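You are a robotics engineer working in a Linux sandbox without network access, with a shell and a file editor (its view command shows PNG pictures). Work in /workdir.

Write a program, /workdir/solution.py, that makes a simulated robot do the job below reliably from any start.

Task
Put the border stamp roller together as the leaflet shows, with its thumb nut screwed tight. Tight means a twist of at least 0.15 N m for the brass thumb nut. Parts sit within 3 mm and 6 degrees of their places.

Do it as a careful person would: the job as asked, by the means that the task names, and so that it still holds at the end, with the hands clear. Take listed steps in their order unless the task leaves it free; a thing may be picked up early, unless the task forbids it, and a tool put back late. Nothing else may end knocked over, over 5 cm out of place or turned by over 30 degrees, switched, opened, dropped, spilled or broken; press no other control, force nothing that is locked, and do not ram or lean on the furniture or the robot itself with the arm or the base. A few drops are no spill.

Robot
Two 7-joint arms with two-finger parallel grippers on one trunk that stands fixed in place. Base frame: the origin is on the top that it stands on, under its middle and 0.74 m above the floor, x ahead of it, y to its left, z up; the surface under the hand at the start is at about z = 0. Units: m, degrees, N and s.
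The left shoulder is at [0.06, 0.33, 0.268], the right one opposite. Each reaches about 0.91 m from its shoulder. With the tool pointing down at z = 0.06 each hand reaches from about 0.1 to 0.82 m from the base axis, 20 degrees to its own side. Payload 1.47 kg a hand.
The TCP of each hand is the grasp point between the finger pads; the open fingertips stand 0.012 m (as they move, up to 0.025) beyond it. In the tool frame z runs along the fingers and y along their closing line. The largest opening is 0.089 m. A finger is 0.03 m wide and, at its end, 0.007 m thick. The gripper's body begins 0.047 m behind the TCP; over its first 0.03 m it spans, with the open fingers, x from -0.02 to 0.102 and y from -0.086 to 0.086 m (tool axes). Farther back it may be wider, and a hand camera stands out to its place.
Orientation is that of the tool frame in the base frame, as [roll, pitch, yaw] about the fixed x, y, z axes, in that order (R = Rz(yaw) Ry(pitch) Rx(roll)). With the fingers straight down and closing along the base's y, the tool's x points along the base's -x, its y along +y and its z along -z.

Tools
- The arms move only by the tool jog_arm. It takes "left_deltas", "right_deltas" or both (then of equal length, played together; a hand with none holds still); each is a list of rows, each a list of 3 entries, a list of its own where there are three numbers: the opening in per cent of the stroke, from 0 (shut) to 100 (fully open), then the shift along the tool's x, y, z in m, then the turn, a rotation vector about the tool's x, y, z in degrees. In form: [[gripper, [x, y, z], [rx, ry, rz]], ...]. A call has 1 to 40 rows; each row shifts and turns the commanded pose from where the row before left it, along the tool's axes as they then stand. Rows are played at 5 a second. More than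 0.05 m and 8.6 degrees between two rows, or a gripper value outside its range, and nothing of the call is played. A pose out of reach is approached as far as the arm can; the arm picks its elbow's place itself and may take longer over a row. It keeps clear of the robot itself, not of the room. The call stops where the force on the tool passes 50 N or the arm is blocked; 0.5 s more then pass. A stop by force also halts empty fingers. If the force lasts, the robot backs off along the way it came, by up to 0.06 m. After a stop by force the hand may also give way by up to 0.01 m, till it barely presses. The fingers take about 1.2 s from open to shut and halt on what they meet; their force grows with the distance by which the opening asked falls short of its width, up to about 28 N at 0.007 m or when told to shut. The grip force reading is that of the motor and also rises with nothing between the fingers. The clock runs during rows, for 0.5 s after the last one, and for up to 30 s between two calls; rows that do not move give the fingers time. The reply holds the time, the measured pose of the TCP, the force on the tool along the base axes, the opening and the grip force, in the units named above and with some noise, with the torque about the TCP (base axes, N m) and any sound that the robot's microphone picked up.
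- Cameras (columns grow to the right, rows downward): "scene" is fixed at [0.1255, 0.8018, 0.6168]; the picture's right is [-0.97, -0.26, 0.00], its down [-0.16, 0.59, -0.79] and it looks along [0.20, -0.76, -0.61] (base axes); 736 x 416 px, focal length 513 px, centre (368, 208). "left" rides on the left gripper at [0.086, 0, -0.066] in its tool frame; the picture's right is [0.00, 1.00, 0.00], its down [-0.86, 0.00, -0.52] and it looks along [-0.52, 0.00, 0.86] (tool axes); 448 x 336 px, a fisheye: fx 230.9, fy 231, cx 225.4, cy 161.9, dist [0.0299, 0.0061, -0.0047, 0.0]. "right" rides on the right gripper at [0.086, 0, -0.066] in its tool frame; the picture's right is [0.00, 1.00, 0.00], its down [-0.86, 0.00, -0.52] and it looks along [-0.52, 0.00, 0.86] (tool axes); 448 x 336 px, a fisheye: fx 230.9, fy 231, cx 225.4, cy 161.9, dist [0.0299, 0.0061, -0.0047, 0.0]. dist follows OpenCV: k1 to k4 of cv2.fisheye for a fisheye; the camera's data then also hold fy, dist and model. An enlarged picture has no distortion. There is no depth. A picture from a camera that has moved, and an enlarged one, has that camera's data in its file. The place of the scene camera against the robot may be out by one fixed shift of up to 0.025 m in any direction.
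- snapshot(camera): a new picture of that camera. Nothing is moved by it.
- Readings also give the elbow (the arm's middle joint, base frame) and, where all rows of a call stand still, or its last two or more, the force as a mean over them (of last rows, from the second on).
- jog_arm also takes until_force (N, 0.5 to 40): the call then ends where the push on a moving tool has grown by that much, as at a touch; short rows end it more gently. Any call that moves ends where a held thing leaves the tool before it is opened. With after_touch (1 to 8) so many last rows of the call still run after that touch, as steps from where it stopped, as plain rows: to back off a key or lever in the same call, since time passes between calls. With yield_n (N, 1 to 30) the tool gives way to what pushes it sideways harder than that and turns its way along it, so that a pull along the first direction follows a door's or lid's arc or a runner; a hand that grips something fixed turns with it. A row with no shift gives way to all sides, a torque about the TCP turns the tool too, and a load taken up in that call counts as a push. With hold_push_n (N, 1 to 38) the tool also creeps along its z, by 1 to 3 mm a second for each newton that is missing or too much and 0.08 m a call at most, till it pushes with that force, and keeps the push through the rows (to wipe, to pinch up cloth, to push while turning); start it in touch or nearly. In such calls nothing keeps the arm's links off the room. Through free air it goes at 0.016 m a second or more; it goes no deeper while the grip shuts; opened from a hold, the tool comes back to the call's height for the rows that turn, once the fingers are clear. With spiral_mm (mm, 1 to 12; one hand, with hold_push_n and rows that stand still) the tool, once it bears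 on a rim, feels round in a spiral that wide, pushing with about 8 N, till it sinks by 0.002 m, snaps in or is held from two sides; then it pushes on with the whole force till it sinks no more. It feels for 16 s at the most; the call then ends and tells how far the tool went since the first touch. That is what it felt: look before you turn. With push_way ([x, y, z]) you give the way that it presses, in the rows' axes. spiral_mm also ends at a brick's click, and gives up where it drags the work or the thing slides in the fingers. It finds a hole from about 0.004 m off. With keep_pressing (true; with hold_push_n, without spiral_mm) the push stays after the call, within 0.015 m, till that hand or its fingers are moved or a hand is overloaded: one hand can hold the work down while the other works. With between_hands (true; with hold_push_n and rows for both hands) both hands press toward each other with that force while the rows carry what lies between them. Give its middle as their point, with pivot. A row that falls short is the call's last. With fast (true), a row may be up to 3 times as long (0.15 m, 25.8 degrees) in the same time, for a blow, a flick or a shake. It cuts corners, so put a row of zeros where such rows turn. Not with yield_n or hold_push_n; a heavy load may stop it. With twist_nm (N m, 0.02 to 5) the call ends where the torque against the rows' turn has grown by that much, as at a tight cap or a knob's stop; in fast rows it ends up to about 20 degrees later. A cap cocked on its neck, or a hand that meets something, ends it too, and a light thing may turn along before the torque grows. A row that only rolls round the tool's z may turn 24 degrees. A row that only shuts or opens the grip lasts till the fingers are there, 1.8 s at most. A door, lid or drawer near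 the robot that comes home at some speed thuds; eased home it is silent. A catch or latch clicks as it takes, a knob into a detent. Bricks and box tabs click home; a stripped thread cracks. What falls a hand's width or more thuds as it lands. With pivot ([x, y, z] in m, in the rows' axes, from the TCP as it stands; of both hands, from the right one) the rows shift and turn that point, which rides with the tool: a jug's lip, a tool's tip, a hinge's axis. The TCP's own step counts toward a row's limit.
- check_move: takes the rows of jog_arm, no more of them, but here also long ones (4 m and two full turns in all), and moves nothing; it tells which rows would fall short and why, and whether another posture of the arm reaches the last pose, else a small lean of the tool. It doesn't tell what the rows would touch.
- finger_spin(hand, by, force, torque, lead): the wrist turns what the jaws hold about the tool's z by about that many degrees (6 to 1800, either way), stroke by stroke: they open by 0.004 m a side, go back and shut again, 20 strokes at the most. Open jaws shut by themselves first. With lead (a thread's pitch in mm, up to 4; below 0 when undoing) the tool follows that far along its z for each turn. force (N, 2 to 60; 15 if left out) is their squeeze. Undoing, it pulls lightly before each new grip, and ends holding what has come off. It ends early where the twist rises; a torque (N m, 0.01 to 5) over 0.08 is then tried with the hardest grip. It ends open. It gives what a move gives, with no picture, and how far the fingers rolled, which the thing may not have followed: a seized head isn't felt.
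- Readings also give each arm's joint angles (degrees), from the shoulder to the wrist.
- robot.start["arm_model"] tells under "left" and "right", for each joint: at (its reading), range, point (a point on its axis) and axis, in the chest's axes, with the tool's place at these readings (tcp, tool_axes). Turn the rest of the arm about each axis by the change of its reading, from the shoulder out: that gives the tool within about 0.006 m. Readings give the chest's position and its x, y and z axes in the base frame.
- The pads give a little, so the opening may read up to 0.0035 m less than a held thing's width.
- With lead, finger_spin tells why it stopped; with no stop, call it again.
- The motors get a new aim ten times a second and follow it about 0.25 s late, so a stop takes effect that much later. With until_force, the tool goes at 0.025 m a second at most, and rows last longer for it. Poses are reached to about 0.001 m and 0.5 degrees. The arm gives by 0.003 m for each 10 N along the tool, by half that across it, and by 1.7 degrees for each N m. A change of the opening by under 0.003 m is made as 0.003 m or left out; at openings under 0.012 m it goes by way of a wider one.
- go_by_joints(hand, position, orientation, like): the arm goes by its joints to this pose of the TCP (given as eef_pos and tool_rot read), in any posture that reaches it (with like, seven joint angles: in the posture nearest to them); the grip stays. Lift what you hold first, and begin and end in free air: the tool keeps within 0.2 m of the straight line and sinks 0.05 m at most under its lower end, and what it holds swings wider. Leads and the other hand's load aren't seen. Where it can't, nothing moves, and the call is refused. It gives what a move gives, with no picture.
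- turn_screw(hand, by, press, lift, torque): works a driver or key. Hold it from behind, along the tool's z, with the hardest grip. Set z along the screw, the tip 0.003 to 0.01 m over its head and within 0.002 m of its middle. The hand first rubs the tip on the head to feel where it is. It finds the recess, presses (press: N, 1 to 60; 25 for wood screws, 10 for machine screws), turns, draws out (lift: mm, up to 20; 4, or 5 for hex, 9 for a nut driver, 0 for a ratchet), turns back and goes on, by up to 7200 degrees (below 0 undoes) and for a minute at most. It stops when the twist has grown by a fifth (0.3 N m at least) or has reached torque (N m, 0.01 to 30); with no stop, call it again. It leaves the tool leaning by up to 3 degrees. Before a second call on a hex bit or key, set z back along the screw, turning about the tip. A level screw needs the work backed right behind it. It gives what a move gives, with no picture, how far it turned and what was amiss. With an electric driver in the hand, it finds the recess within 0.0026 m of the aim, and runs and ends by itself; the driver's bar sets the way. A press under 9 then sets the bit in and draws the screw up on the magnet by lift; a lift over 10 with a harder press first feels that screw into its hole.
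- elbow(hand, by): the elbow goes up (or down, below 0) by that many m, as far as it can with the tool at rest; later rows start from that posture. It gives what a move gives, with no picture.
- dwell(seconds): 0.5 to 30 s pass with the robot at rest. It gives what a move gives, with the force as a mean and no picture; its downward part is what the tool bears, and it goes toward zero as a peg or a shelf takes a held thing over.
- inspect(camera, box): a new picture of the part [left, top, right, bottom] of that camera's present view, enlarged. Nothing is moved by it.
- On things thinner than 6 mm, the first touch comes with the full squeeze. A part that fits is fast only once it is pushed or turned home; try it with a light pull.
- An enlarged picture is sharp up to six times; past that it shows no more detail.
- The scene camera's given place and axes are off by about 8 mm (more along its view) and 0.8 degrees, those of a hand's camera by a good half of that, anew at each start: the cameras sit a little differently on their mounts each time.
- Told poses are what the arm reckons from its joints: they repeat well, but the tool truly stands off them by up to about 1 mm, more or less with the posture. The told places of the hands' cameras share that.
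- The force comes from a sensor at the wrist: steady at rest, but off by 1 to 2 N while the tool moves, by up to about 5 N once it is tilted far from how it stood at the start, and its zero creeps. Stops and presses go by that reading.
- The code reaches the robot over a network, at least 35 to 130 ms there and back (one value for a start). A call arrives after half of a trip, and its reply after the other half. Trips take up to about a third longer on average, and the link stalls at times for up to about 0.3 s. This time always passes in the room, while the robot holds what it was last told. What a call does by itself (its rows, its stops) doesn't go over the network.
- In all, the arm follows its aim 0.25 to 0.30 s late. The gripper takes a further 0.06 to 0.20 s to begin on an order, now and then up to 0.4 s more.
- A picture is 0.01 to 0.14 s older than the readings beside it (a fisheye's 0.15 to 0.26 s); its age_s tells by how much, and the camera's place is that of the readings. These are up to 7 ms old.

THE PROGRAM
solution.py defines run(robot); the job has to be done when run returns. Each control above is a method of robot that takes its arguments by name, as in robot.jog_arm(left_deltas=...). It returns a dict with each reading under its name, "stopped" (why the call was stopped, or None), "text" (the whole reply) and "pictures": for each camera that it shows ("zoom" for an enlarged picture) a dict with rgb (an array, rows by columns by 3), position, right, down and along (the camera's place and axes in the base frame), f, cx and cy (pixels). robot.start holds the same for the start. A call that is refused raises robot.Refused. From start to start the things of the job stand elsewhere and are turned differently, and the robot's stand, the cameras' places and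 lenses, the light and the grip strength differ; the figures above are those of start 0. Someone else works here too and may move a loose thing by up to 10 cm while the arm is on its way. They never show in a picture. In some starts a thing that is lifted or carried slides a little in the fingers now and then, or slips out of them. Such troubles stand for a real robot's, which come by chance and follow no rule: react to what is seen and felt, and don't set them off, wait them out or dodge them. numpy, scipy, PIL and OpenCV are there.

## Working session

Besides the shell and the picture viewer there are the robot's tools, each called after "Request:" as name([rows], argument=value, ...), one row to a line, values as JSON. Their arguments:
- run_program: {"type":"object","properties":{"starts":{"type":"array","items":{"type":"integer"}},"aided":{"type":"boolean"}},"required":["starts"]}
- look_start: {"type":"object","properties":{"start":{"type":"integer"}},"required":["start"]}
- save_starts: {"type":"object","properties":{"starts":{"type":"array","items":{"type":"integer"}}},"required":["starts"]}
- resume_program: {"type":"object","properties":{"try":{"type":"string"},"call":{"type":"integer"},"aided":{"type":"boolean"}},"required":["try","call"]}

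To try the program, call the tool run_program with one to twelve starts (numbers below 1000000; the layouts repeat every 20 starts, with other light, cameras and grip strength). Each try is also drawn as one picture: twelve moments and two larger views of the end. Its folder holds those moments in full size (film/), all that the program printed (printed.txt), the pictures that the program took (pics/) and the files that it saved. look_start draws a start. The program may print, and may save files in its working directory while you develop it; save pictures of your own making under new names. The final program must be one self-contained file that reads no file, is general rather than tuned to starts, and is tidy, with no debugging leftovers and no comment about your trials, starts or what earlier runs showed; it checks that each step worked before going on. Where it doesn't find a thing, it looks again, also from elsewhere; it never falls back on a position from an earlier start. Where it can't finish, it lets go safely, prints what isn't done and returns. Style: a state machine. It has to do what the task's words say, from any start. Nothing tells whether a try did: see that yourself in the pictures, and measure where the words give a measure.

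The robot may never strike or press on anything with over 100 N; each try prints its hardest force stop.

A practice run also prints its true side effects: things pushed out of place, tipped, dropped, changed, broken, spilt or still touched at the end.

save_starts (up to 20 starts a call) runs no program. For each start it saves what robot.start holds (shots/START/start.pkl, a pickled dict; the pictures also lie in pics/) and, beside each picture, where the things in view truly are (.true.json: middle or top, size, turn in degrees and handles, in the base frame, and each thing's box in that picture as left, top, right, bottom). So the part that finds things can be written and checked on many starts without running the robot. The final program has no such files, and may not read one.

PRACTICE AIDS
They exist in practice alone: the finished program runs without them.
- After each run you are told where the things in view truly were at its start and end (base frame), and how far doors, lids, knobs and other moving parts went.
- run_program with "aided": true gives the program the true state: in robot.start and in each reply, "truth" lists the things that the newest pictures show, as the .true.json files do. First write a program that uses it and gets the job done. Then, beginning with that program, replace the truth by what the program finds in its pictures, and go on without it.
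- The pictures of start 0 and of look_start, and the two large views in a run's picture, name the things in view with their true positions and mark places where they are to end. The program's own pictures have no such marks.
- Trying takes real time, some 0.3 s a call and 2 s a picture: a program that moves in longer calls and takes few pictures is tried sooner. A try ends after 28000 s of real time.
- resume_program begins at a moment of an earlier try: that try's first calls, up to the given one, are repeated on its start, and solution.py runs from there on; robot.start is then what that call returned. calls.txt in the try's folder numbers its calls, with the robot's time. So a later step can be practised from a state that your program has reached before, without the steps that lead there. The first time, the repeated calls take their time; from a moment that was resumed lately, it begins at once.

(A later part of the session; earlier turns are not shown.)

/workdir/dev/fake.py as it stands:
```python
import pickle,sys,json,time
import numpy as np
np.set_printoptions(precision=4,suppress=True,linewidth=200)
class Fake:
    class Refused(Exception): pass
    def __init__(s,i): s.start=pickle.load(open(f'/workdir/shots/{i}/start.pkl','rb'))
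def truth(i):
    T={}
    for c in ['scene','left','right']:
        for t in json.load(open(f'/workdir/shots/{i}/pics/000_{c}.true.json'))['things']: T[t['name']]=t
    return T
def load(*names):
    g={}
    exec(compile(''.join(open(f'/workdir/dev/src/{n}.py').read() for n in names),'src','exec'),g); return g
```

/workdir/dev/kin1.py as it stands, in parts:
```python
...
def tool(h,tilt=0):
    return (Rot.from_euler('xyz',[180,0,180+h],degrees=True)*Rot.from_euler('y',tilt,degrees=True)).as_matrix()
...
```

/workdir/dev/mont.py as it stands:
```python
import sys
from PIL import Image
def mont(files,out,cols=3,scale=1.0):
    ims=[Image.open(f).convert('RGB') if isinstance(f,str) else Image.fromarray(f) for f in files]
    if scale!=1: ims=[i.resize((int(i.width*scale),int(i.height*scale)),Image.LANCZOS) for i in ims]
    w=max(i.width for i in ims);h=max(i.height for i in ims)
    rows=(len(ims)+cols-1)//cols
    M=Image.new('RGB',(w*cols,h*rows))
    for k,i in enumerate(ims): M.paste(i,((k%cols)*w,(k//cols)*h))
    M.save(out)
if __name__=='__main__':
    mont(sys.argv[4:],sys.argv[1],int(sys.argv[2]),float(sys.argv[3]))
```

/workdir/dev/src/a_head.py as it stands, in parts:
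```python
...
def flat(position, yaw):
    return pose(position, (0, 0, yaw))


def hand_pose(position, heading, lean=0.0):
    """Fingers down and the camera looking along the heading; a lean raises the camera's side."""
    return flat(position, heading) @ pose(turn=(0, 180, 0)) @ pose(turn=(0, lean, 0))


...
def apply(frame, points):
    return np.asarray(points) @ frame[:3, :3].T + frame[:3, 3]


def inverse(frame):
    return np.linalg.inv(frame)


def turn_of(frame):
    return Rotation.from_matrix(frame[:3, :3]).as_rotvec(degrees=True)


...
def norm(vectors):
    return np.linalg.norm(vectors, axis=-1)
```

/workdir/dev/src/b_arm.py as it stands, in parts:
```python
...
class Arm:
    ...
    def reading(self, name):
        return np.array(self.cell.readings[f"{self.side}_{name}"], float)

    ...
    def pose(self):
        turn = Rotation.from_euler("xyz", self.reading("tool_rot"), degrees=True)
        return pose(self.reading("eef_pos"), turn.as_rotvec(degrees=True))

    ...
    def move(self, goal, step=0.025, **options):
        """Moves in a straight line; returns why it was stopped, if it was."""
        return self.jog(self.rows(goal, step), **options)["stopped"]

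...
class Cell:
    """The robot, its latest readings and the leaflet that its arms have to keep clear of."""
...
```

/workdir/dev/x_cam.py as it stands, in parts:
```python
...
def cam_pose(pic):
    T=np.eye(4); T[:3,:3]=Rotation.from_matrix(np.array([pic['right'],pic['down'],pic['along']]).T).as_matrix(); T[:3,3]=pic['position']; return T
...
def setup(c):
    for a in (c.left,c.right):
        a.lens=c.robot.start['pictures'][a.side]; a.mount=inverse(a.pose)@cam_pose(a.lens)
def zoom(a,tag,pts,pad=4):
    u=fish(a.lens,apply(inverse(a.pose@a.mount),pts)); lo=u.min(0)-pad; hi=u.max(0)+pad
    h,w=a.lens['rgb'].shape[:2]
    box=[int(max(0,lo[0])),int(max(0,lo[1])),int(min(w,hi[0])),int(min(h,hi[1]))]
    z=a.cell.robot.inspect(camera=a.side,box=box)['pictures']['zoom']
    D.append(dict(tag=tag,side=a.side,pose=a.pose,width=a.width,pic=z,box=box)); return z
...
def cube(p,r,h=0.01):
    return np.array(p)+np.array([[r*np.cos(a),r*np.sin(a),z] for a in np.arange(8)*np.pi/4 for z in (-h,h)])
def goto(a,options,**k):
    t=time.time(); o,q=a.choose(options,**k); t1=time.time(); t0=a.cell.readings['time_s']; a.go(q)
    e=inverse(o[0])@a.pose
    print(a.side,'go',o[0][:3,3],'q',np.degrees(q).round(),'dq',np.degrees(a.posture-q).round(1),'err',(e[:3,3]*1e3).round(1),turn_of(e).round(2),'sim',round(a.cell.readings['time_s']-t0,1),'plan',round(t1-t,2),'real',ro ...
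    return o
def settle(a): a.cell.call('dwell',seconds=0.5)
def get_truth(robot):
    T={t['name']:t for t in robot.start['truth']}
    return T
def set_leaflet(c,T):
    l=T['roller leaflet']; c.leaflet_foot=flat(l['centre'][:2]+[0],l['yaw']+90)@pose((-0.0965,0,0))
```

```bash
cd /workdir; cat > dev/showd.py <<'EOF'
import pickle,sys
sys.path.insert(0,'/workdir/dev')
from mont import mont
T,S,D=pickle.load(open(sys.argv[1]+'/d.pkl','rb'))
for d in D: print(d['tag'],d.get('box'),{k:v for k,v in d['pic'].items() if k in('f','cx','cy')})
mont([d['pic']['rgb'] for d in D],'/workdir/dev/a.png',int(sys.argv[2]) if len(sys.argv)>2 else 4,float(sys.argv[3]) if len(sys.argv)>3 else 1)
EOF
python3 dev/showd.py runs/004_start16 5 0.85
```

```text
survey None {'f': 230.9, 'cx': 225.4, 'cy': 161.9}
tile [22, 7, 181, 183] {'f': 356.3, 'cx': 517.2, 'cy': 399.2}
tile [129, 12, 320, 183] {'f': 442.2, 'cx': 226.2, 'cy': 378.4}
tile [268, 7, 426, 183] {'f': 364.9, 'cx': -68.5, 'cy': 401.2}
finger [83, 197, 154, 305] {'f': 683.0, 'cx': 610.0, 'cy': -107.8}
finger [296, 197, 367, 304] {'f': 692.2, 'cx': -163.4, 'cy': -109.3}
pink stamp wheel [172, 108, 281, 212] {'f': 917.0, 'cx': 219.0, 'cy': 231.8}
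teal stamp wheel [169, 106, 281, 214] {'f': 891.1, 'cx': 225.5, 'cy': 231.6}
black spacer [190, 126, 260, 199] {'f': 1397.5, 'cx': 226.5, 'cy': 220.0}
brass thumb nut [190, 125, 260, 199] {'f': 1378.6, 'cx': 226.4, 'cy': 223.0}
steel side plate [152, 91, 295, 223] {'f': 681.3, 'cx': 230.1, 'cy': 240.0}
handle [174, 43, 275, 207] {'f': 581.6, 'cx': 226.4, 'cy': 331.0}
handlefish None {'f': 230.9, 'cx': 225.4, 'cy': 161.9}
```

View /workdir/dev/a.png

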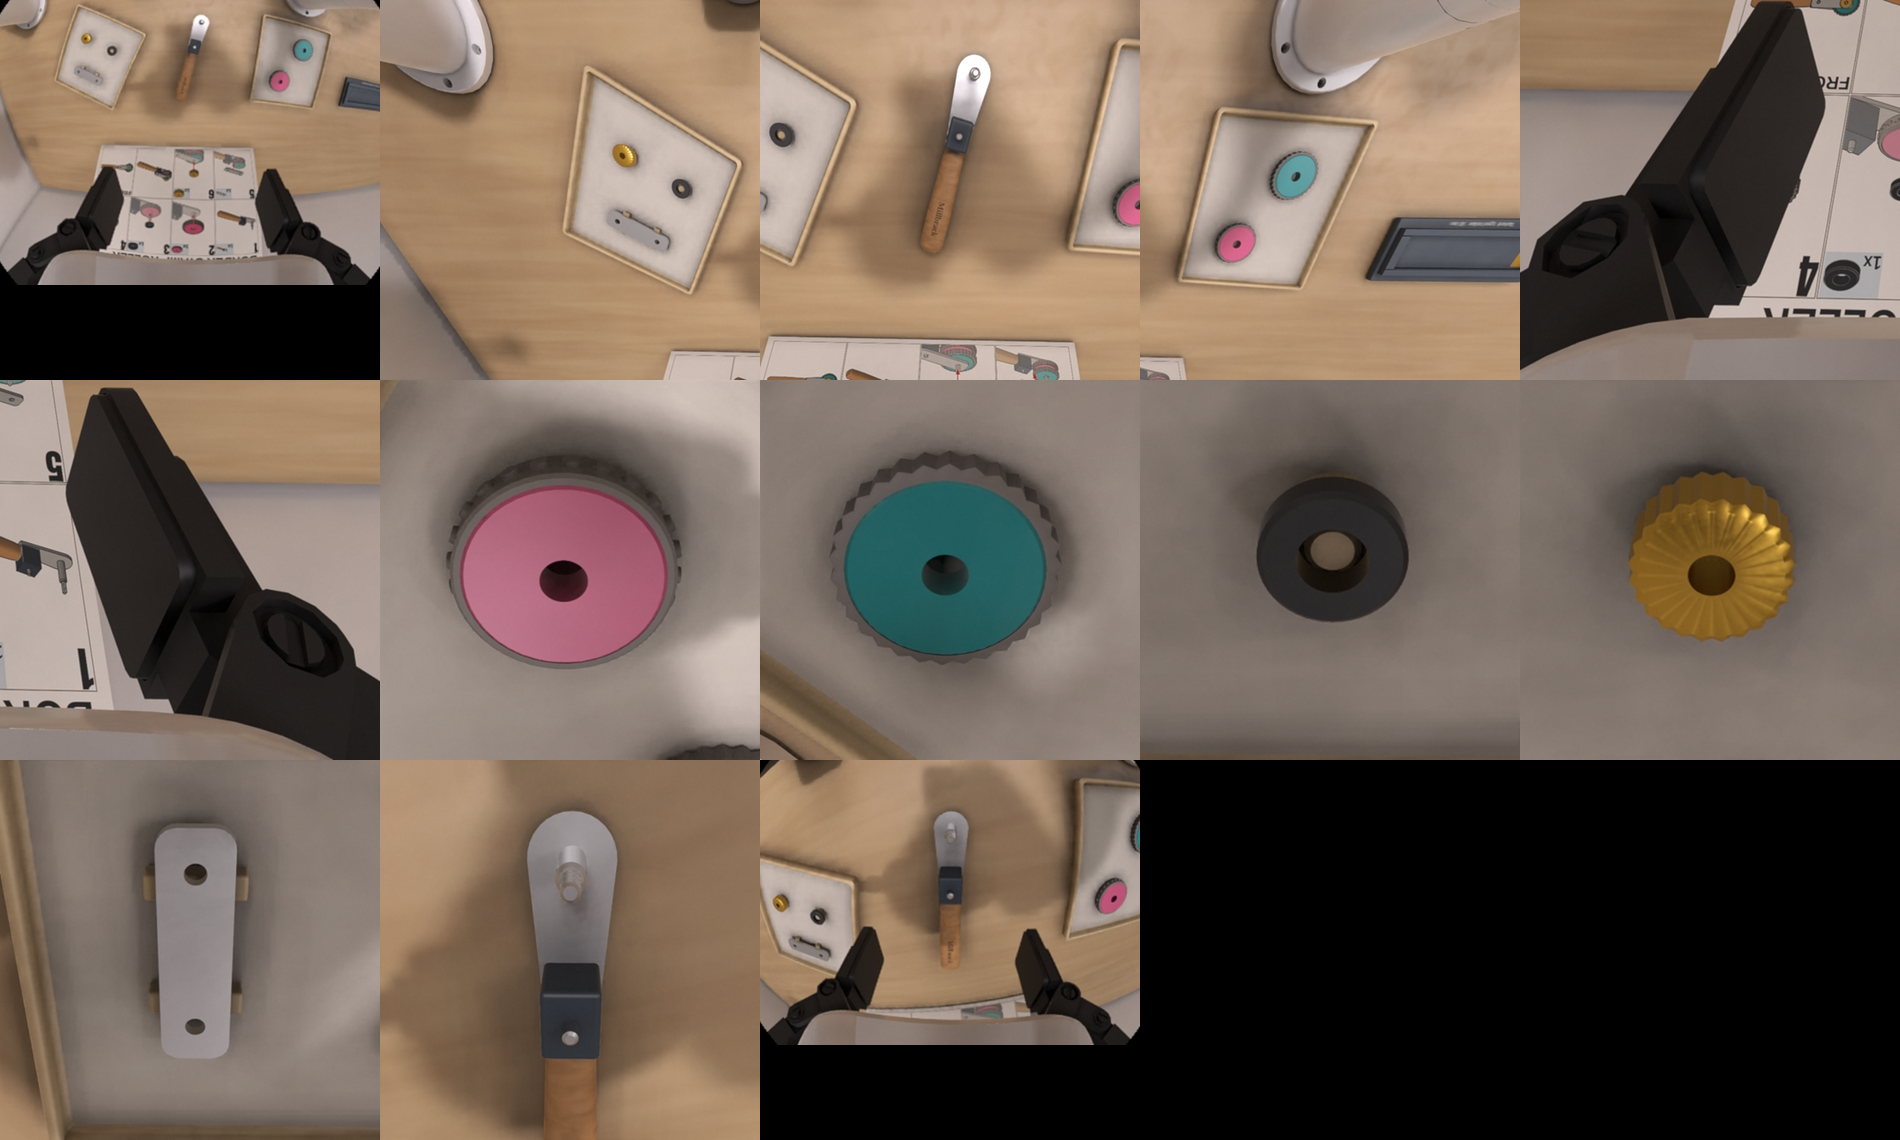

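```bash
cd /workdir; cat > dev/x3.py <<'EOF'
def run(robot):
    c=Cell(robot); setup(c); T=get_truth(robot); L,R=c.left,c.right
    def fingers(a):
        for s in (-1,1): zoom(a,'finger',apply(a.pose,[[x,s*y,z] for x in (-.015,.015) for y in (.044,.052) for z in (.012,-.012)]),20)
    try:
        goto(R,[[hand_pose((.35,-.3,.55),h)] for h in (-90,-60,-30)]); settle(R); fingers(R)
        set_leaflet(c,T)
        p=np.array(T['pink stamp wheel']['centre'])
        goto(L,[[hand_pose(p+[0,0,.075],60)]]); settle(L); fingers(L)
        for h,dx,z in ((60,0,.075),(60,.06,.05),(60,-.02,.05),(150,0,.05),(240,0,.075),(240,.06,.05),(310,0,.06)):
            L.move(hand_pose(p+[0,0,z],h)@pose((-dx,0,0))); settle(L); zoom(L,'pink',cube(p,.036))
        h=T['roller handle']; H=flat(h['centre'][:2]+[0],h['yaw'])@pose((-.081,0,0))
        b=apply(H,[.03,0,.03])
        goto(L,[[hand_pose(b+[0,0,.07],h['yaw']+90)]])
        for k,dx,z,lean in ((90,.06,.07,0),(90,0,.07,0),(90,-.06,.05,0),(180,0,.07,0),(180,.05,.06,0),(270,-.05,.05,0),(270,.06,.06,0),(330,0,.07,0)):
            L.move(hand_pose(b+[0,0,z],h['yaw']+k)@pose((-dx,0,0))); settle(L)
            zoom(L,'handle',apply(H,[[x,y,z] for x in (-.022,.08) for y in (-.02,.02) for z in (0,.05)]))
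            if k==90 and dx<0 or k==270 and dx<0:
                zoom(L,'axle',cube(apply(H,[0,0,.027]),.012,.027)); zoom(L,'block',cube(apply(H,[.058,0,.022]),.02,.022))
        goto(L,[[hand_pose(apply(H,[.09,0,.2]),h['yaw']+90)]]); settle(L)
        zoom(L,'whole',apply(H,[[x,y,z] for x in (-.025,.185) for y in (-.02,.02) for z in (0,.05)]))
        for n,r in (('teal stamp wheel',.036),('black spacer',.02),('brass thumb nut',.02),('steel side plate',.046)):
            p=np.array(T[n]['centre']); h=T[n]['yaw']+180
            goto(L,[[hand_pose(p+[0,0,.06],h)]])
            for k,dx,z in ((0,.07,.05),(0,-.04,.04),(90,-.04,.04)):
                L.move(hand_pose(p+[0,0,z],h+k)@pose((-dx,0,0))); settle(L); zoom(L,n,cube(p,r))
    except Setback as e: print('SETBACK',e)
    pickle.dump((T,robot.start['pictures'],D),open('d.pkl','wb'))
EOF
cat dev/src/a_head.py dev/src/b_arm.py dev/x_cam.py dev/x3.py > solution.py
```

```text
(no output)
```

Request:
run_program(starts=[4,14], aided=true)

```text
start 4: the program ran to its end; ended at 113 s after 104 calls; force stops 0; side effects: none; picture: runs/005_start4/film.png
truly, at the start (base frame, m): roller handle middle [0.341, 0.151, 0.025], turned -55.0 degrees; pink stamp wheel middle [0.364, 0.376, 0.012], turned -100.0 degrees; black spacer middle [0.302, -0.117, 0.017], turned -62.0 degrees; teal stamp wheel middle [0.29, 0.435, 0.011], turned -100.0 degrees; steel side plate middle [0.389, -0.11, 0.016], turned -62.0 degrees; brass thumb nut middle [0.335, -0.179, 0.013], turned -62.0 degrees; roller leaflet middle [0.605, 0.097, 0.133], turned -89.0 degrees; roller fittings tray middle [0.35, -0.131, 0.009], turned -62.0 degrees; stamp wheel tray middle [0.326, 0.408, 0.008], turned -100.0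 degrees
truly, at the end (base frame, m): roller handle middle [0.341, 0.151, 0.025], turned -55.0 degrees; pink stamp wheel middle [0.364, 0.376, 0.012], turned -100.0 degrees; black spacer middle [0.302, -0.117, 0.017], turned -62.0 degrees; teal stamp wheel middle [0.29, 0.435, 0.011], turned -100.0 degrees; steel side plate middle [0.389, -0.11, 0.016], turned -62.0 degrees; brass thumb nut middle [0.335, -0.179, 0.013], turned -62.0 degrees; roller fittings tray middle [0.35, -0.131, 0.009], turned -62.0 degrees; roller leaflet middle [0.605, 0.097, 0.133], turned -89.0 degrees
right go [ 0.35 -0.3   0.55] q [-35. -22.  24.  79.  10. 120. -97.] dq [ 4.   0.6 -2.1  0.1 -1.2 -0.4  1.4] err [-0.2  0.   0. ] [-0.1 -0.1  0.1] sim 2.3 plan 0.05 real 0.7
left go [0.364 0.376 0.087] q [   9.  -18.  -19.  160.  -10.   37. -122.] dq [ 0.5 -0.2 -0.8 -0.   0.1  0.  -0.3] err [-0.1  0.5 -0.1] [ 0.2  0.2 -0. ] sim 2.0 plan 0.05 real 0.6
left go [0.3117 0.1928 0.1   ] q [  19.  -24.   11.  163.    7.   41. -121.] dq [ 2.1  0.3 -2.  -0.1 -1.8 -0.2  1.7] err [-0.1 -0.3  0.3] [-0.2 -0.3 -0.2] sim 5.4 plan 0.05 real 1.5
left go [0.3462 0.1436 0.2   ] q [  16.  -24.   16.  144.    8.   59. -118.] dq [ 3.   0.3 -2.8  0.1 -1.2 -0.2  0.9] err [-0.1  0.   0. ] [0.1 0.1 0.1] sim 4.9 plan 0.04 real 1.5
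left go [0.29  0.435 0.071] q [ 22. -41. -57. 168. -48.  48. -91.] dq [-1.2  0.8  1.1  0.3  1.  -1.  -0.7] err [-0.3  0.1  0.3] [ 0.2 -0.1  0. ] sim 3.0 plan 0.05 real 1.1
left go [ 0.302 -0.117  0.077] q [ 60.  19.   2. 119.  -1.  42.   0.] dq [ 0.9  0.1 -1.1 -0.2  0.6  0.3 -0.3] err [-0.5 -1.3  0.2] [-0.  -0.2 -0.3] sim 4.2 plan 0.05 real 1.2
left go [ 0.335 -0.179  0.073] q [ 67.  31.  -6. 101.   4.  48.  -3.] dq [-1.6  0.2  1.8 -0.4 -1.4  0.2  0.7] err [0.5 0.5 0.3] [ 0.1 -0.1  0.3] sim 2.5 plan 0.04 real 0.7
left go [ 0.389 -0.11   0.076] q [ 63.  26. -11. 109.   7.  46. -13.] dq [-1.8 -0.   2.  -0.1 -1.1  0.1  0.5] err [0.4 0.2 0.1] [0.  0.  0.4] sim 2.6 plan 0.04 real 0.7

start 14: the program ran to its end; ended at 133 s after 114 calls; force stops 0; side effects: none; picture: runs/005_start14/film.png
truly, at the start (base frame, m): roller handle middle [0.34, 0.135, 0.025], turned -18.0 degrees; pink stamp wheel middle [0.344, 0.334, 0.012], turned -87.0 degrees; black spacer middle [0.304, -0.028, 0.017], turned -123.0 degrees; teal stamp wheel middle [0.26, 0.375, 0.011], turned -87.0 degrees; steel side plate middle [0.352, -0.101, 0.016], turned -123.0 degrees; brass thumb nut middle [0.266, -0.087, 0.013], turned -123.0 degrees; roller leaflet middle [0.603, 0.157, 0.133], turned -87.0 degrees; roller fittings tray middle [0.314, -0.077, 0.009], turned -123.0 degrees; stamp wheel tray middle [0.301, 0.357, 0.008], turned -87.0 degrees
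truly, at the end (base frame, m): roller handle middle [0.34, 0.135, 0.025], turned -18.0 degrees; pink stamp wheel middle [0.345, 0.402, 0.012], turned -88.0 degrees; black spacer middle [0.304, -0.028, 0.017], turned -123.0 degrees; teal stamp wheel middle [0.26, 0.375, 0.011], turned -87.0 degrees; steel side plate middle [0.352, -0.101, 0.016], turned -123.0 degrees; brass thumb nut middle [0.266, -0.087, 0.013], turned -123.0 degrees; roller fittings tray middle [0.314, -0.077, 0.009], turned -123.0 degrees; roller leaflet middle [0.603, 0.157, 0.133], turned -87.0 degrees
right go [ 0.35 -0.3   0.55] q [-35. -22.  24.  79.  10. 120. -97.] dq [ 5.3  0.8 -3.1  0.2 -1.3 -0.6  1.9] err [-0.6  0.5  0.4] [-0.1  0.2  0.1] sim 10.4 plan 0.05 real 2.9
left go [0.344 0.334 0.087] q [  28.  -25.  -32.  164.  -21.   39. -106.] dq [ 0.1  0.  -0.1 -0.1  0.2  0.1 -0.1] err [ 0.3 -0.2 -0.2] [ 0.   0.1 -0.1] sim 2.0 plan 0.05 real 0.5
left go [0.2915 0.1508 0.1   ] q [ 30. -23.   8. 162.   5.  40. -74.] dq [ 1.8  0.2 -1.9 -0.1 -1.2  0.1  0.9] err [0.3 0.1 0. ] [-0.1 -0.1  0.1] sim 4.8 plan 0.04 real 1.3
left go [0.3486 0.1322 0.2   ] q [ 21. -22.  13. 143.   5.  59. -78.] dq [ 2.   0.3 -2.   0.  -0.7 -0.1  0.8] err [-0.2 -0.4  0.3] [-0.1  0.1 -0.2] sim 5.2 plan 0.04 real 1.6
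left go [0.26  0.375 0.071] q [ 76. -29. -71. 156. 137. -42. 135.] dq [-1.4  2.3  0.3 -0.5  2.8  1.4 -3.3] err [0.1 0.2 0.2] [-0.1  0.1  0. ] sim 7.5 plan 0.04 real 2.2
left go [ 0.304 -0.028  0.077] q [ 76.   8. -21. 136.   5.  37. -71.] dq [-2.2 -0.3  2.   0.3 -0.4 -0.4 -0. ] err [-0.5 -0.2 -0.2] [0.2 0.2 0.1] sim 8.1 plan 0.05 real 2.4
left go [ 0.266 -0.087  0.073] q [ 77.  13. -13. 129.   5.  38. -63.] dq [-3.2 -0.2  3.3  0.1 -1.2  0.   0.7] err [-0.3  0.1 -0.1] [-0.   0.   0.2] sim 2.4 plan 0.05 real 0.7
left go [ 0.352 -0.101  0.076] q [ 68.  22. -13. 116.   7.  43. -72.] dq [-3.7 -0.2  3.9 -0.1 -2.3 -0.1  1.3] err [-0.2 -0.6 -0.3] [ 0.  -0.1  0.3] sim 2.7 plan 0.04 real 0.8
```

```bash
cd /workdir; ls runs; python3 dev/showd.py runs/005_start4 7 0.6 | wc -l
```

```text
002_start0
003_start0
004_start16
004_start4
005_start14
005_start4
36
```

View /workdir/dev/a.png

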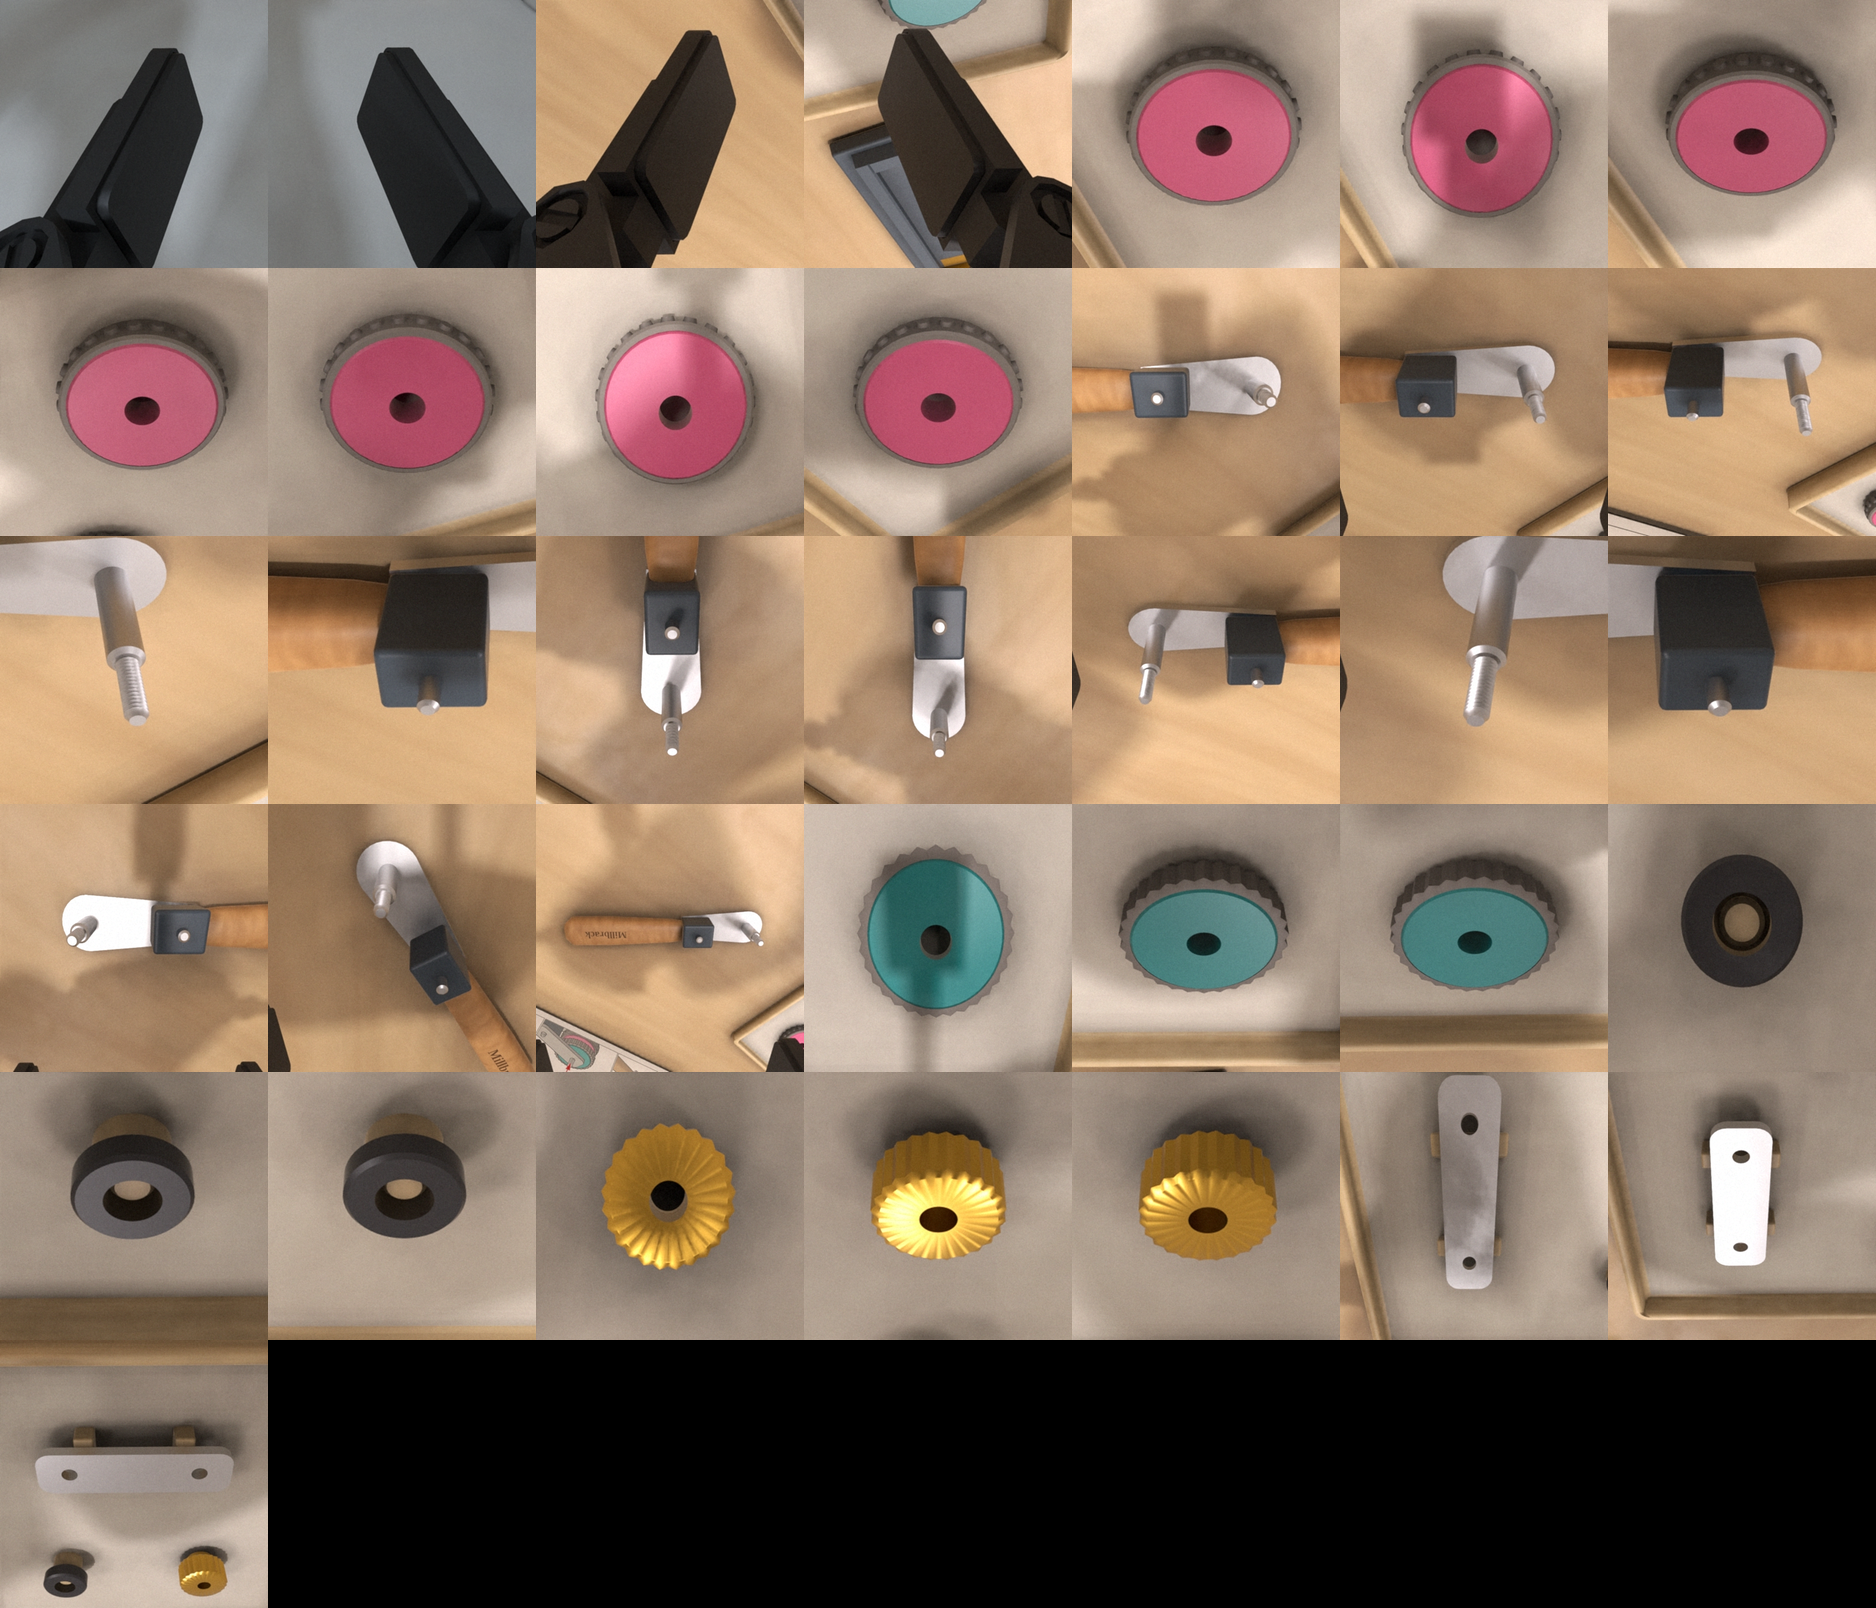

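```bash
cd /workdir/dev; cat > t2.py <<'EOF'
from fake import *
globals().update(load('a_head','b_arm'))
exec(open('x_cam.py').read())
for side in ('left','right'):
    M=[]
    for i in range(20):
        c=Cell(Fake(i)); setup(c); a=getattr(c,side); M.append(np.r_[a.mount[:3,3]*1e3,turn_of(a.mount),a.lens['f'],a.lens['cx'],a.lens['cy']])
    print(side,np.mean(M,0),np.std(M,0))
for r in ('005_start4','005_start14','004_start16'):
    T,S,D=pickle.load(open(f'../runs/{r}/d.pkl','rb'))
    M=[np.r_[(m:=inverse(d['pose'])@cam_pose(d['pic']))[:3,3]*1e3,turn_of(m)] for d in D if d['side']=='left']
    print(np.mean(M,0),np.std(M,0))
    print(np.array([np.r_[(m:=cam_pose(d['pic']))[:3,3]*1e3,turn_of(m)] for d in D[:4]]))
EOF
python3 t2.py
```

```text
left [ 86.4771  -0.0533 -65.3976 -24.406  -24.4095  87.5471 230.9    225.4    161.9   ] [0.439  0.4154 0.2397 0.0707 0.0718 0.0605 0.     0.     0.    ]
right [ 86.2959   0.0031 -65.0975 -24.4211 -24.3961  87.5492 230.9    225.4    161.9   ] [0.6452 0.3523 1.1387 0.046  0.0612 0.0685 0.     0.     0.    ]
[ 86.6104  -0.0268 -65.3502 -24.4656 -24.384   87.5153] [0.3121 0.4201 0.1487 0.0852 0.1052 0.045 ]
[[ 350.     -213.9     614.7     148.7973    0.2202   -0.1639]
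 [ 350.     -213.9     614.7     148.7973    0.2164   -0.165 ]
 [ 320.9     301.1     152.7      43.1558  160.527    44.4402]
 [ 320.9     301.1     152.7      43.1558  160.527    44.4402]]
[ 86.5693   0.0646 -65.5962 -24.3929 -24.3734  87.5227] [0.3605 0.2591 0.1649 0.0462 0.0293 0.0337]
[[ 350.6    -213.9     615.3     148.9772    0.1651    0.0573]
 [ 350.6    -213.9     615.3     148.9772    0.1651    0.0573]
 [ 300.7     258.9     152.9      43.0591  160.5921   44.5985]
 [ 300.7     258.9     152.9      43.0591  160.5921   44.5985]]
[ 86.3829  -0.2401 -65.2769 -24.4365 -24.387   87.6184] [0.2766 0.3584 0.0973 0.0612 0.0526 0.0262]
[[183.8     79.7    425.1    109.8399 109.667   30.6745]
 [183.8     79.7    425.1    109.8399 109.667   30.6745]
 [183.8     79.7    425.1    109.8399 109.667   30.6745]
 [183.8     79.7    425.1    109.8399 109.667   30.6745]]
```

```bash
cd /workdir/dev; cat > geo.py <<'EOF'
from fake import *
import cv2
from scipy.optimize import least_squares
from mont import mont
globals().update(load('a_head','b_arm'))
exec(open('x_cam.py').read())
MOUNT=pose((.0865,0,-.0654),(-24.41,-24.41,87.55))
class V:
    def __init__(s,d,use='cam'):
        s.d=d; s.p=d['pic']; s.tool=cam_pose(s.p)@inverse(MOUNT) if use=='cam' else d['pose']
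        im=cv2.GaussianBlur(s.p['rgb'].astype(np.float32),(0,0),1.0)
        s.gx=cv2.Sobel(im,-1,1,0,ksize=1)/2; s.gy=cv2.Sobel(im,-1,0,1,ksize=1)/2
    def cam(s,c): return s.tool@pose((.0865,0,-.0654))@pose(c[:3]*1e-3,c[3:6])@pose((-.0865,0,.0654))@MOUNT
    def proj(s,c,P):
        v=apply(inverse(s.cam(c)),P); return v[:,:2]/v[:,2:]*s.p['f']+[s.p['cx']-OFF,s.p['cy']-OFF]
    def edges(s,u,n,w,ch=None):
        t=np.arange(-w,w+.01,.25); q=(u[:,None]+t[None,:,None]*n[:,None]).astype(np.float32)
        g=cv2.remap(s.gx,q[...,0],q[...,1],cv2.INTER_CUBIC)*n[:,None,0:1]+cv2.remap(s.gy,q[...,0],q[...,1],cv2.INTER_CUBIC)*n[:,None,1:2]
        m=np.where((np.abs(ch).sum(1)>0)[:,None],np.einsum('nkc,nc->nk',g,ch),norm(g)/1.7)
        k=m.argmax(1); ok=(k>0)&(k<len(t)-1); k=k.clip(1,len(t)-2); i=np.arange(len(u))
        a,b,c=m[i,k-1],m[i,k],m[i,k+1]; off=t[k]+.25*.5*(a-c)/np.minimum(a-2*b+c,-1e-6)
        return u+off.clip(-w,w)[:,None]*n, ok&(b>1.5)
OFF=0.5
def ring(r,z,c=(0,0),a0=0,a1=360,n=60):
    a=np.radians(np.linspace(a0,a1,n,endpoint=False)+(a1-a0)/n/2); return np.stack([c[0]+r*np.cos(a),c[1]+r*np.sin(a),z+0*a],1),np.stack([-np.sin(a),np.cos(a),0*a],1)
def seg(a,b,n=20):
    a,b=np.array(a,float),np.array(b,float); return np.linspace(a,b,n),np.tile((b-a)/norm(b-a),(n,1))
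def post(r,z0,z1,eye,c=(0,0),n=15):
    e=eye[:2]-c; d=norm(e); a0=np.arctan2(e[1],e[0]); da=np.arccos(min(1,r/d)); out=[]
    for s in(-1,1):
        p=np.array(c)+r*np.array([np.cos(a0+s*da),np.sin(a0+s*da)]); out.append(seg([*p,z0],[*p,z1],n))
    return np.vstack([o[0] for o in out]),np.vstack([o[1] for o in out])
def solve(views,model,par,fixed=(),widths=(8,5,3,2),show=None,prior={}):
    """model(par,view,k)->(calib6, world points, tangents, channels); par: dict of floats"""
    names=[k for k in par if k not in fixed]; par=dict(par); p0=dict(par)
    for w in widths:
        obs=[]
        for k,v in enumerate(views):
            c,P,Tn,ch=model(par,v,k); u=v.proj(c,P); t=v.proj(c,P+1e-4*Tn)-u; t/=norm(t)[:,None]; n=np.stack([-t[:,1],t[:,0]],1)
            e,ok=v.edges(u,n,w,ch); obs.append((e,n,ok))
        def res(x):
            q=dict(par); q.update(zip(names,x)); r=[]
            for k,(v,(e,n,ok)) in enumerate(zip(views,obs)):
                c,P,_,_=model(q,v,k); r.append((((v.proj(c,P)-e)*n).sum(1))[ok])
            r.append([(q[n]-p0[n])/s for n,s in prior.items()])
            return np.concatenate(r)
        s=least_squares(res,[par[n] for n in names],loss='soft_l1',f_scale=max(.4,w/5),max_nfev=15); par.update(zip(names,s.x))
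    print('median res px',np.median(np.abs(s.fun)).round(3),len(s.fun))
    if show:
        ims=[]
        for k,v in enumerate(views):
            im=cv2.resize(v.p['rgb'],None,fx=2,fy=2,interpolation=cv2.INTER_CUBIC); c,P,_,_=model(par,v,k)
            for q in v.proj(c,P)*2+.5: cv2.circle(im,(int(round(q[0])),int(round(q[1]))),1,(0,255,0),-1)
            ims.append(im)
        mont(ims[:show[0]],'a.png',show[1],show[2])
    return par
def cat(groups):
    P=np.vstack([g[0][0] for g in groups]);Tn=np.vstack([g[0][1] for g in groups]);ch=np.vstack([np.tile(g[1],(len(g[0][0]),1)) for g in groups]); return P*1e-3,Tn,ch.astype(float)
CN=['tx','ty','tz','rx','ry','rz']
def cal(p): return np.array([p[n] for n in CN])
def pr(p): print({k:round(float(v),2) for k,v in p.items()})
def blob(v,col):
    im=v.p['rgb'].astype(float); m=((im@col)>25).astype(np.uint8); cs,_=cv2.findContours(m,0,1); return np.array(cv2.fitEllipse(max(cs,key=len))[0])
EOF
cat > t3.py <<'EOF'
from geo import *
for run,tag in (('005_start4','pink'),('003_start0','pink')):
  for use in ('cam','tool'):
    if run[2]=='3':
        D=[dict(tag=t,side=s,pose=pose(P[0],Rotation.from_matrix(P[1]).as_rotvec(degrees=True)),pic=z) for t,s,P,w,z in pickle.load(open(f'../runs/{run}/x1.pkl','rb'))]; c=[386,385]
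    else:
        T,S,D=pickle.load(open(f'../runs/{run}/d.pkl','rb')); c=np.array(T['pink stamp wheel']['centre'])*1e3
    vs=[V(d,use) for d in D if d['tag']==tag]
    B=[blob(v,[1,-1,0]) for v in vs]
    s=least_squares(lambda x:np.r_[np.concatenate([v.proj(x,np.array([[x[6],x[7],18]])*1e-3)[0]-b for v,b in zip(vs,B)]),x[:3]/1,x[3:6]*5],[0]*6+[c[0],c[1]])
    par=dict(zip(CN+['x','y'],s.x)); par.update(z=18,r=22,h=5.2,dz=-.5)
    def model(p,v,k): return (cal(p),)+cat([(ring(p['r'],p['z']+p['dz'],(p['x'],p['y'])),[-1,1,0]),(ring(p['h'],p['z'],(p['x'],p['y'])),[0,0,0])])
    def model(p,v,k):
        o=np.array([p.get(f'{a}{k}',0) for a in 'xyz'])
        P,Tn,ch=cat([(ring(p['r'],p['z']+p['dz'],(p['x'],p['y'])),[-1,1,0]),(ring(p['h'],p['z'],(p['x'],p['y'])),[0,0,0])]); return cal(p),P+o*1e-3,Tn,ch
    par=solve(vs,model,par,widths=(12,8,5,3,2)); print(run,use); pr(par)
    ex={f'{a}{k}':0. for k in range(len(vs)) for a in 'xyz'}; par.update(ex)
    par=solve(vs,model,par,widths=(3,2),prior={n:.3 for n in ex}); pr(par)
EOF
python3 t3.py
```

```text
median res px 0.746 109
005_start4 cam
{'tx': -24.48, 'ty': -19.44, 'tz': -218.95, 'rx': -9.74, 'ry': 8.45, 'rz': -8.1, 'x': 375.02, 'y': 377.67, 'z': 244.27, 'r': 22.65, 'h': 5.38, 'dz': 1.81}
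median res px 0.594 143
{'tx': -24.74, 'ty': -19.32, 'tz': -213.17, 'rx': -9.69, 'ry': 8.52, 'rz': -8.02, 'x': 375.05, 'y': 377.63, 'z': 238.7, 'r': 22.52, 'h': 5.33, 'dz': 1.72, 'x0': 0.07, 'y0': 0.05, 'z0': 0.12, 'x1': -0.1, 'y1': -0.02, 'z1': -0.08, 'x2': 0.1, 'y2': -0.29, 'z2': -0.02, 'x3': -0.15, 'y3': 0.02, 'z3': 0.02, 'x4': 0.17, 'y4': -0.03, 'z4': 0.02, 'x5': -0.12, 'y5': 0.04, 'z5': 0.03, 'x6': 0.02, 'y6': 0.07, 'z6': -0.07}
median res px 0.778 114
005_start4 tool
{'tx': -23.24, 'ty': -20.12, 'tz': -240.96, 'rx': -10.11, 'ry': 7.79, 'rz': -7.9, 'x': 374.53, 'y': 377.95, 'z': 267.44, 'r': 22.62, 'h': 5.4, 'dz': 1.34}
median res px 0.492 151
{'tx': -23.08, 'ty': -21.96, 'tz': -270.92, 'rx': -11.07, 'ry': 7.71, 'rz': -7.73, 'x': 374.7, 'y': 377.85, 'z': 297.27, 'r': 22.77, 'h': 5.5, 'dz': 1.95, 'x0': -0.01, 'y0': 0.14, 'z0': 0.05, 'x1': -0.11, 'y1': -0.1, 'z1': -0.0, 'x2': 0.39, 'y2': -0.07, 'z2': 0.0, 'x3': -0.01, 'y3': 0.02, 'z3': -0.0, 'x4': 0.08, 'y4': -0.01, 'z4': 0.09, 'x5': -0.17, 'y5': -0.03, 'z5': -0.06, 'x6': 0.02, 'y6': 0.08, 'z6': -0.07}
median res px 0.341 524
003_start0 cam
{'tx': 2.9, 'ty': -2.51, 'tz': 34.6, 'rx': 0.14, 'ry': -0.97, 'rz': -0.1, 'x': 386.49, 'y': 384.54, 'z': -17.73, 'r': 22.44, 'h': 5.25, 'dz': -0.73}
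median res px 0.069 736
{'tx': 1.46, 'ty': -2.29, 'tz': 9.07, 'rx': 0.23, 'ry': -0.11, 'rz': -0.21, 'x': 386.64, 'y': 384.66, 'z': 5.28, 'r': 22.6, 'h': 5.3, 'dz': -0.68, 'x0': -0.43, 'y0': -0.6, 'z0': -1.18, 'x1': -0.02, 'y1': 1.0, 'z1': -0.0, 'x2': -0.03, 'y2': -0.1, 'z2': -0.03, 'x3': -0.05, 'y3': -0.01, 'z3': -0.05, 'x4': 0.28, 'y4': 0.11, 'z4': 0.68, 'x5': 0.22, 'y5': 0.0, 'z5': 0.11}
median res px 0.271 534
003_start0 tool
{'tx': 2.54, 'ty': -1.95, 'tz': -10.15, 'rx': 0.26, 'ry': -0.66, 'rz': -0.0, 'x': 387.03, 'y': 385.18, 'z': 26.12, 'r': 22.54, 'h': 5.28, 'dz': -0.71}
median res px 0.071 737
{'tx': 1.24, 'ty': -2.09, 'tz': -14.24, 'rx': 0.21, 'ry': -0.03, 'rz': -0.04, 'x': 387.08, 'y': 385.16, 'z': 28.79, 'r': 22.58, 'h': 5.29, 'dz': -0.68, 'x0': -0.54, 'y0': -0.76, 'z0': -0.58, 'x1': -0.06, 'y1': 1.0, 'z1': 0.01, 'x2': 0.03, 'y2': -0.04, 'z2': -0.18, 'x3': -0.07, 'y3': 0.02, 'z3': 0.0, 'x4': 0.13, 'y4': 0.01, 'z4': 0.5, 'x5': 0.28, 'y5': 0.0, 'z5': 0.13}
```

```bash
cd /workdir/dev; sed -i 's/blob(v,\[1,-1,0\])/blob(v,[.4,-1,.6])/; s/par=solve(vs,model,par,widths=(12,8,5,3,2)); print(run,use); pr(par)/par=solve(vs,model,par,fixed=["z"],widths=(12,8,5,3,2)); print(run,use); pr(par)/; s/widths=(3,2),prior/fixed=["z"],widths=(4,3,2),prior/' t3.py; python3 t3.py
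```

```text
median res px 0.418 827
005_start4 cam
{'tx': -3.89, 'ty': -1.18, 'tz': -1.31, 'rx': -0.25, 'ry': 0.25, 'rz': 0.06, 'x': 363.65, 'y': 376.06, 'z': 18.0, 'r': 22.41, 'h': 5.23, 'dz': -0.78}
median res px 0.082 857
{'tx': -3.27, 'ty': -1.31, 'tz': -0.83, 'rx': -0.32, 'ry': -0.1, 'rz': 0.06, 'x': 363.71, 'y': 376.04, 'z': 18.0, 'r': 22.4, 'h': 5.23, 'dz': -0.68, 'x0': 0.01, 'y0': 0.21, 'z0': 0.09, 'x1': 0.03, 'y1': -0.04, 'z1': -0.1, 'x2': -0.12, 'y2': -0.07, 'z2': -0.1, 'x3': 0.11, 'y3': 0.06, 'z3': 0.71, 'x4': -0.17, 'y4': -0.25, 'z4': 0.02, 'x5': 0.1, 'y5': 0.01, 'z5': -0.03, 'x6': -0.01, 'y6': 0.04, 'z6': -0.02}
median res px 0.421 836
005_start4 tool
{'tx': -3.7, 'ty': -2.2, 'tz': -0.32, 'rx': -0.67, 'ry': -0.01, 'rz': 0.03, 'x': 363.66, 'y': 376.3, 'z': 18.0, 'r': 22.31, 'h': 5.21, 'dz': -0.7}
median res px 0.084 857
{'tx': -3.46, 'ty': -1.6, 'tz': -0.41, 'rx': -0.39, 'ry': -0.08, 'rz': 0.03, 'x': 363.66, 'y': 376.31, 'z': 18.0, 'r': 22.36, 'h': 5.22, 'dz': -0.68, 'x0': 0.06, 'y0': 0.07, 'z0': 0.04, 'x1': 0.1, 'y1': -0.14, 'z1': -0.13, 'x2': 0.0, 'y2': 0.02, 'z2': -0.08, 'x3': -0.24, 'y3': -0.08, 'z3': 0.09, 'x4': -0.09, 'y4': 0.09, 'z4': 0.07, 'x5': 0.24, 'y5': -0.06, 'z5': -0.24, 'x6': -0.07, 'y6': 0.06, 'z6': 0.17}
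median res px 0.328 520
003_start0 cam
{'tx': 2.77, 'ty': -3.03, 'tz': -1.36, 'rx': -0.17, 'ry': -0.89, 'rz': -0.1, 'x': 386.63, 'y': 384.59, 'z': 18.0, 'r': 22.46, 'h': 5.25, 'dz': -0.72}
median res px 0.069 737
{'tx': 1.47, 'ty': -2.27, 'tz': -3.66, 'rx': 0.23, 'ry': -0.12, 'rz': -0.26, 'x': 386.69, 'y': 384.69, 'z': 18.0, 'r': 22.6, 'h': 5.3, 'dz': -0.68, 'x0': -0.44, 'y0': -0.55, 'z0': -1.17, 'x1': -0.02, 'y1': 1.01, 'z1': -0.0, 'x2': -0.03, 'y2': -0.12, 'z2': -0.03, 'x3': -0.05, 'y3': -0.02, 'z3': -0.04, 'x4': 0.26, 'y4': 0.16, 'z4': 0.69, 'x5': 0.21, 'y5': 0.0, 'z5': 0.1}
median res px 0.28 536
003_start0 tool
{'tx': 2.52, 'ty': -1.78, 'tz': -1.98, 'rx': 0.35, 'ry': -0.66, 'rz': 0.0, 'x': 387.01, 'y': 385.17, 'z': 18.0, 'r': 22.53, 'h': 5.27, 'dz': -0.71}
median res px 0.07 737
{'tx': 1.24, 'ty': -2.09, 'tz': -3.42, 'rx': 0.22, 'ry': -0.03, 'rz': -0.0, 'x': 387.06, 'y': 385.13, 'z': 18.0, 'r': 22.58, 'h': 5.29, 'dz': -0.68, 'x0': -0.55, 'y0': -0.8, 'z0': -0.58, 'x1': -0.05, 'y1': 0.97, 'z1': 0.01, 'x2': 0.03, 'y2': -0.02, 'z2': -0.19, 'x3': -0.08, 'y3': 0.04, 'z3': 0.01, 'x4': 0.14, 'y4': -0.03, 'z4': 0.5, 'x5': 0.26, 'y5': 0.0, 'z5': 0.12}
```

```bash
cd /workdir; cat > dev/x4.py <<'EOF'
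def run(robot):
    c=Cell(robot); setup(c); T=get_truth(robot); L,R=c.left,c.right
    def fingers(a):
        for s in (-1,1): zoom(a,'finger',apply(a.pose,[[x,s*y,z] for x in (-.015,.015) for y in (.044,.052) for z in (.012,-.012)]),20)
    try:
        goto(R,[[hand_pose((.35,-.3,.55),h)] for h in (-90,-60,-30)]); settle(R); fingers(R)
        set_leaflet(c,T)
        p=np.array(T['pink stamp wheel']['centre'])
        goto(L,[[hand_pose(p+[0,0,.075],90)]]); settle(L); settle(L)
        for t in robot.snapshot(camera='left')['truth']: T[t['name']]=t
        p=np.array(T['pink stamp wheel']['centre'])
        for k in range(4):
            settle(L); z=zoom(L,'still',cube(p,.036)); print(L.reading('eef_pos'),L.reading('tool_rot'),z['position'],z['right'])
        for h,dx,dy,z,lean in ((90,0,0,.075,0),(90,.06,0,.05,0),(90,-.02,0,.05,0),(90,.03,.04,.05,0),(90,.03,-.04,.05,0),(90,.03,0,.1,0),(90,.03,0,.03,0),(180,0,0,.05,0),(270,0,0,.05,0),(270,.05,0,.05,0),(270,.02,0,.06,20),(270,.02,0,.09,-20),(90,.02,0,.06,20),(90,.02,0,.09,-20)):
            if h==90 and lean==20: L.move(hand_pose(p+[0,0,.09],180))
            L.move(hand_pose(p+[0,0,z],h,lean)@pose((-dx,dy,0))); settle(L); settle(L); zoom(L,'pink',cube(p,.036))
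        goto(L,[[hand_pose((.27,.08,.2),90)]]); settle(L); fingers(L)
    except Setback as e: print('SETBACK',e)
    pickle.dump((T,robot.start['pictures'],D),open('d.pkl','wb'))
EOF
cat dev/src/a_head.py dev/src/b_arm.py dev/x_cam.py dev/x4.py > solution.py
```

```text
(no output)
```

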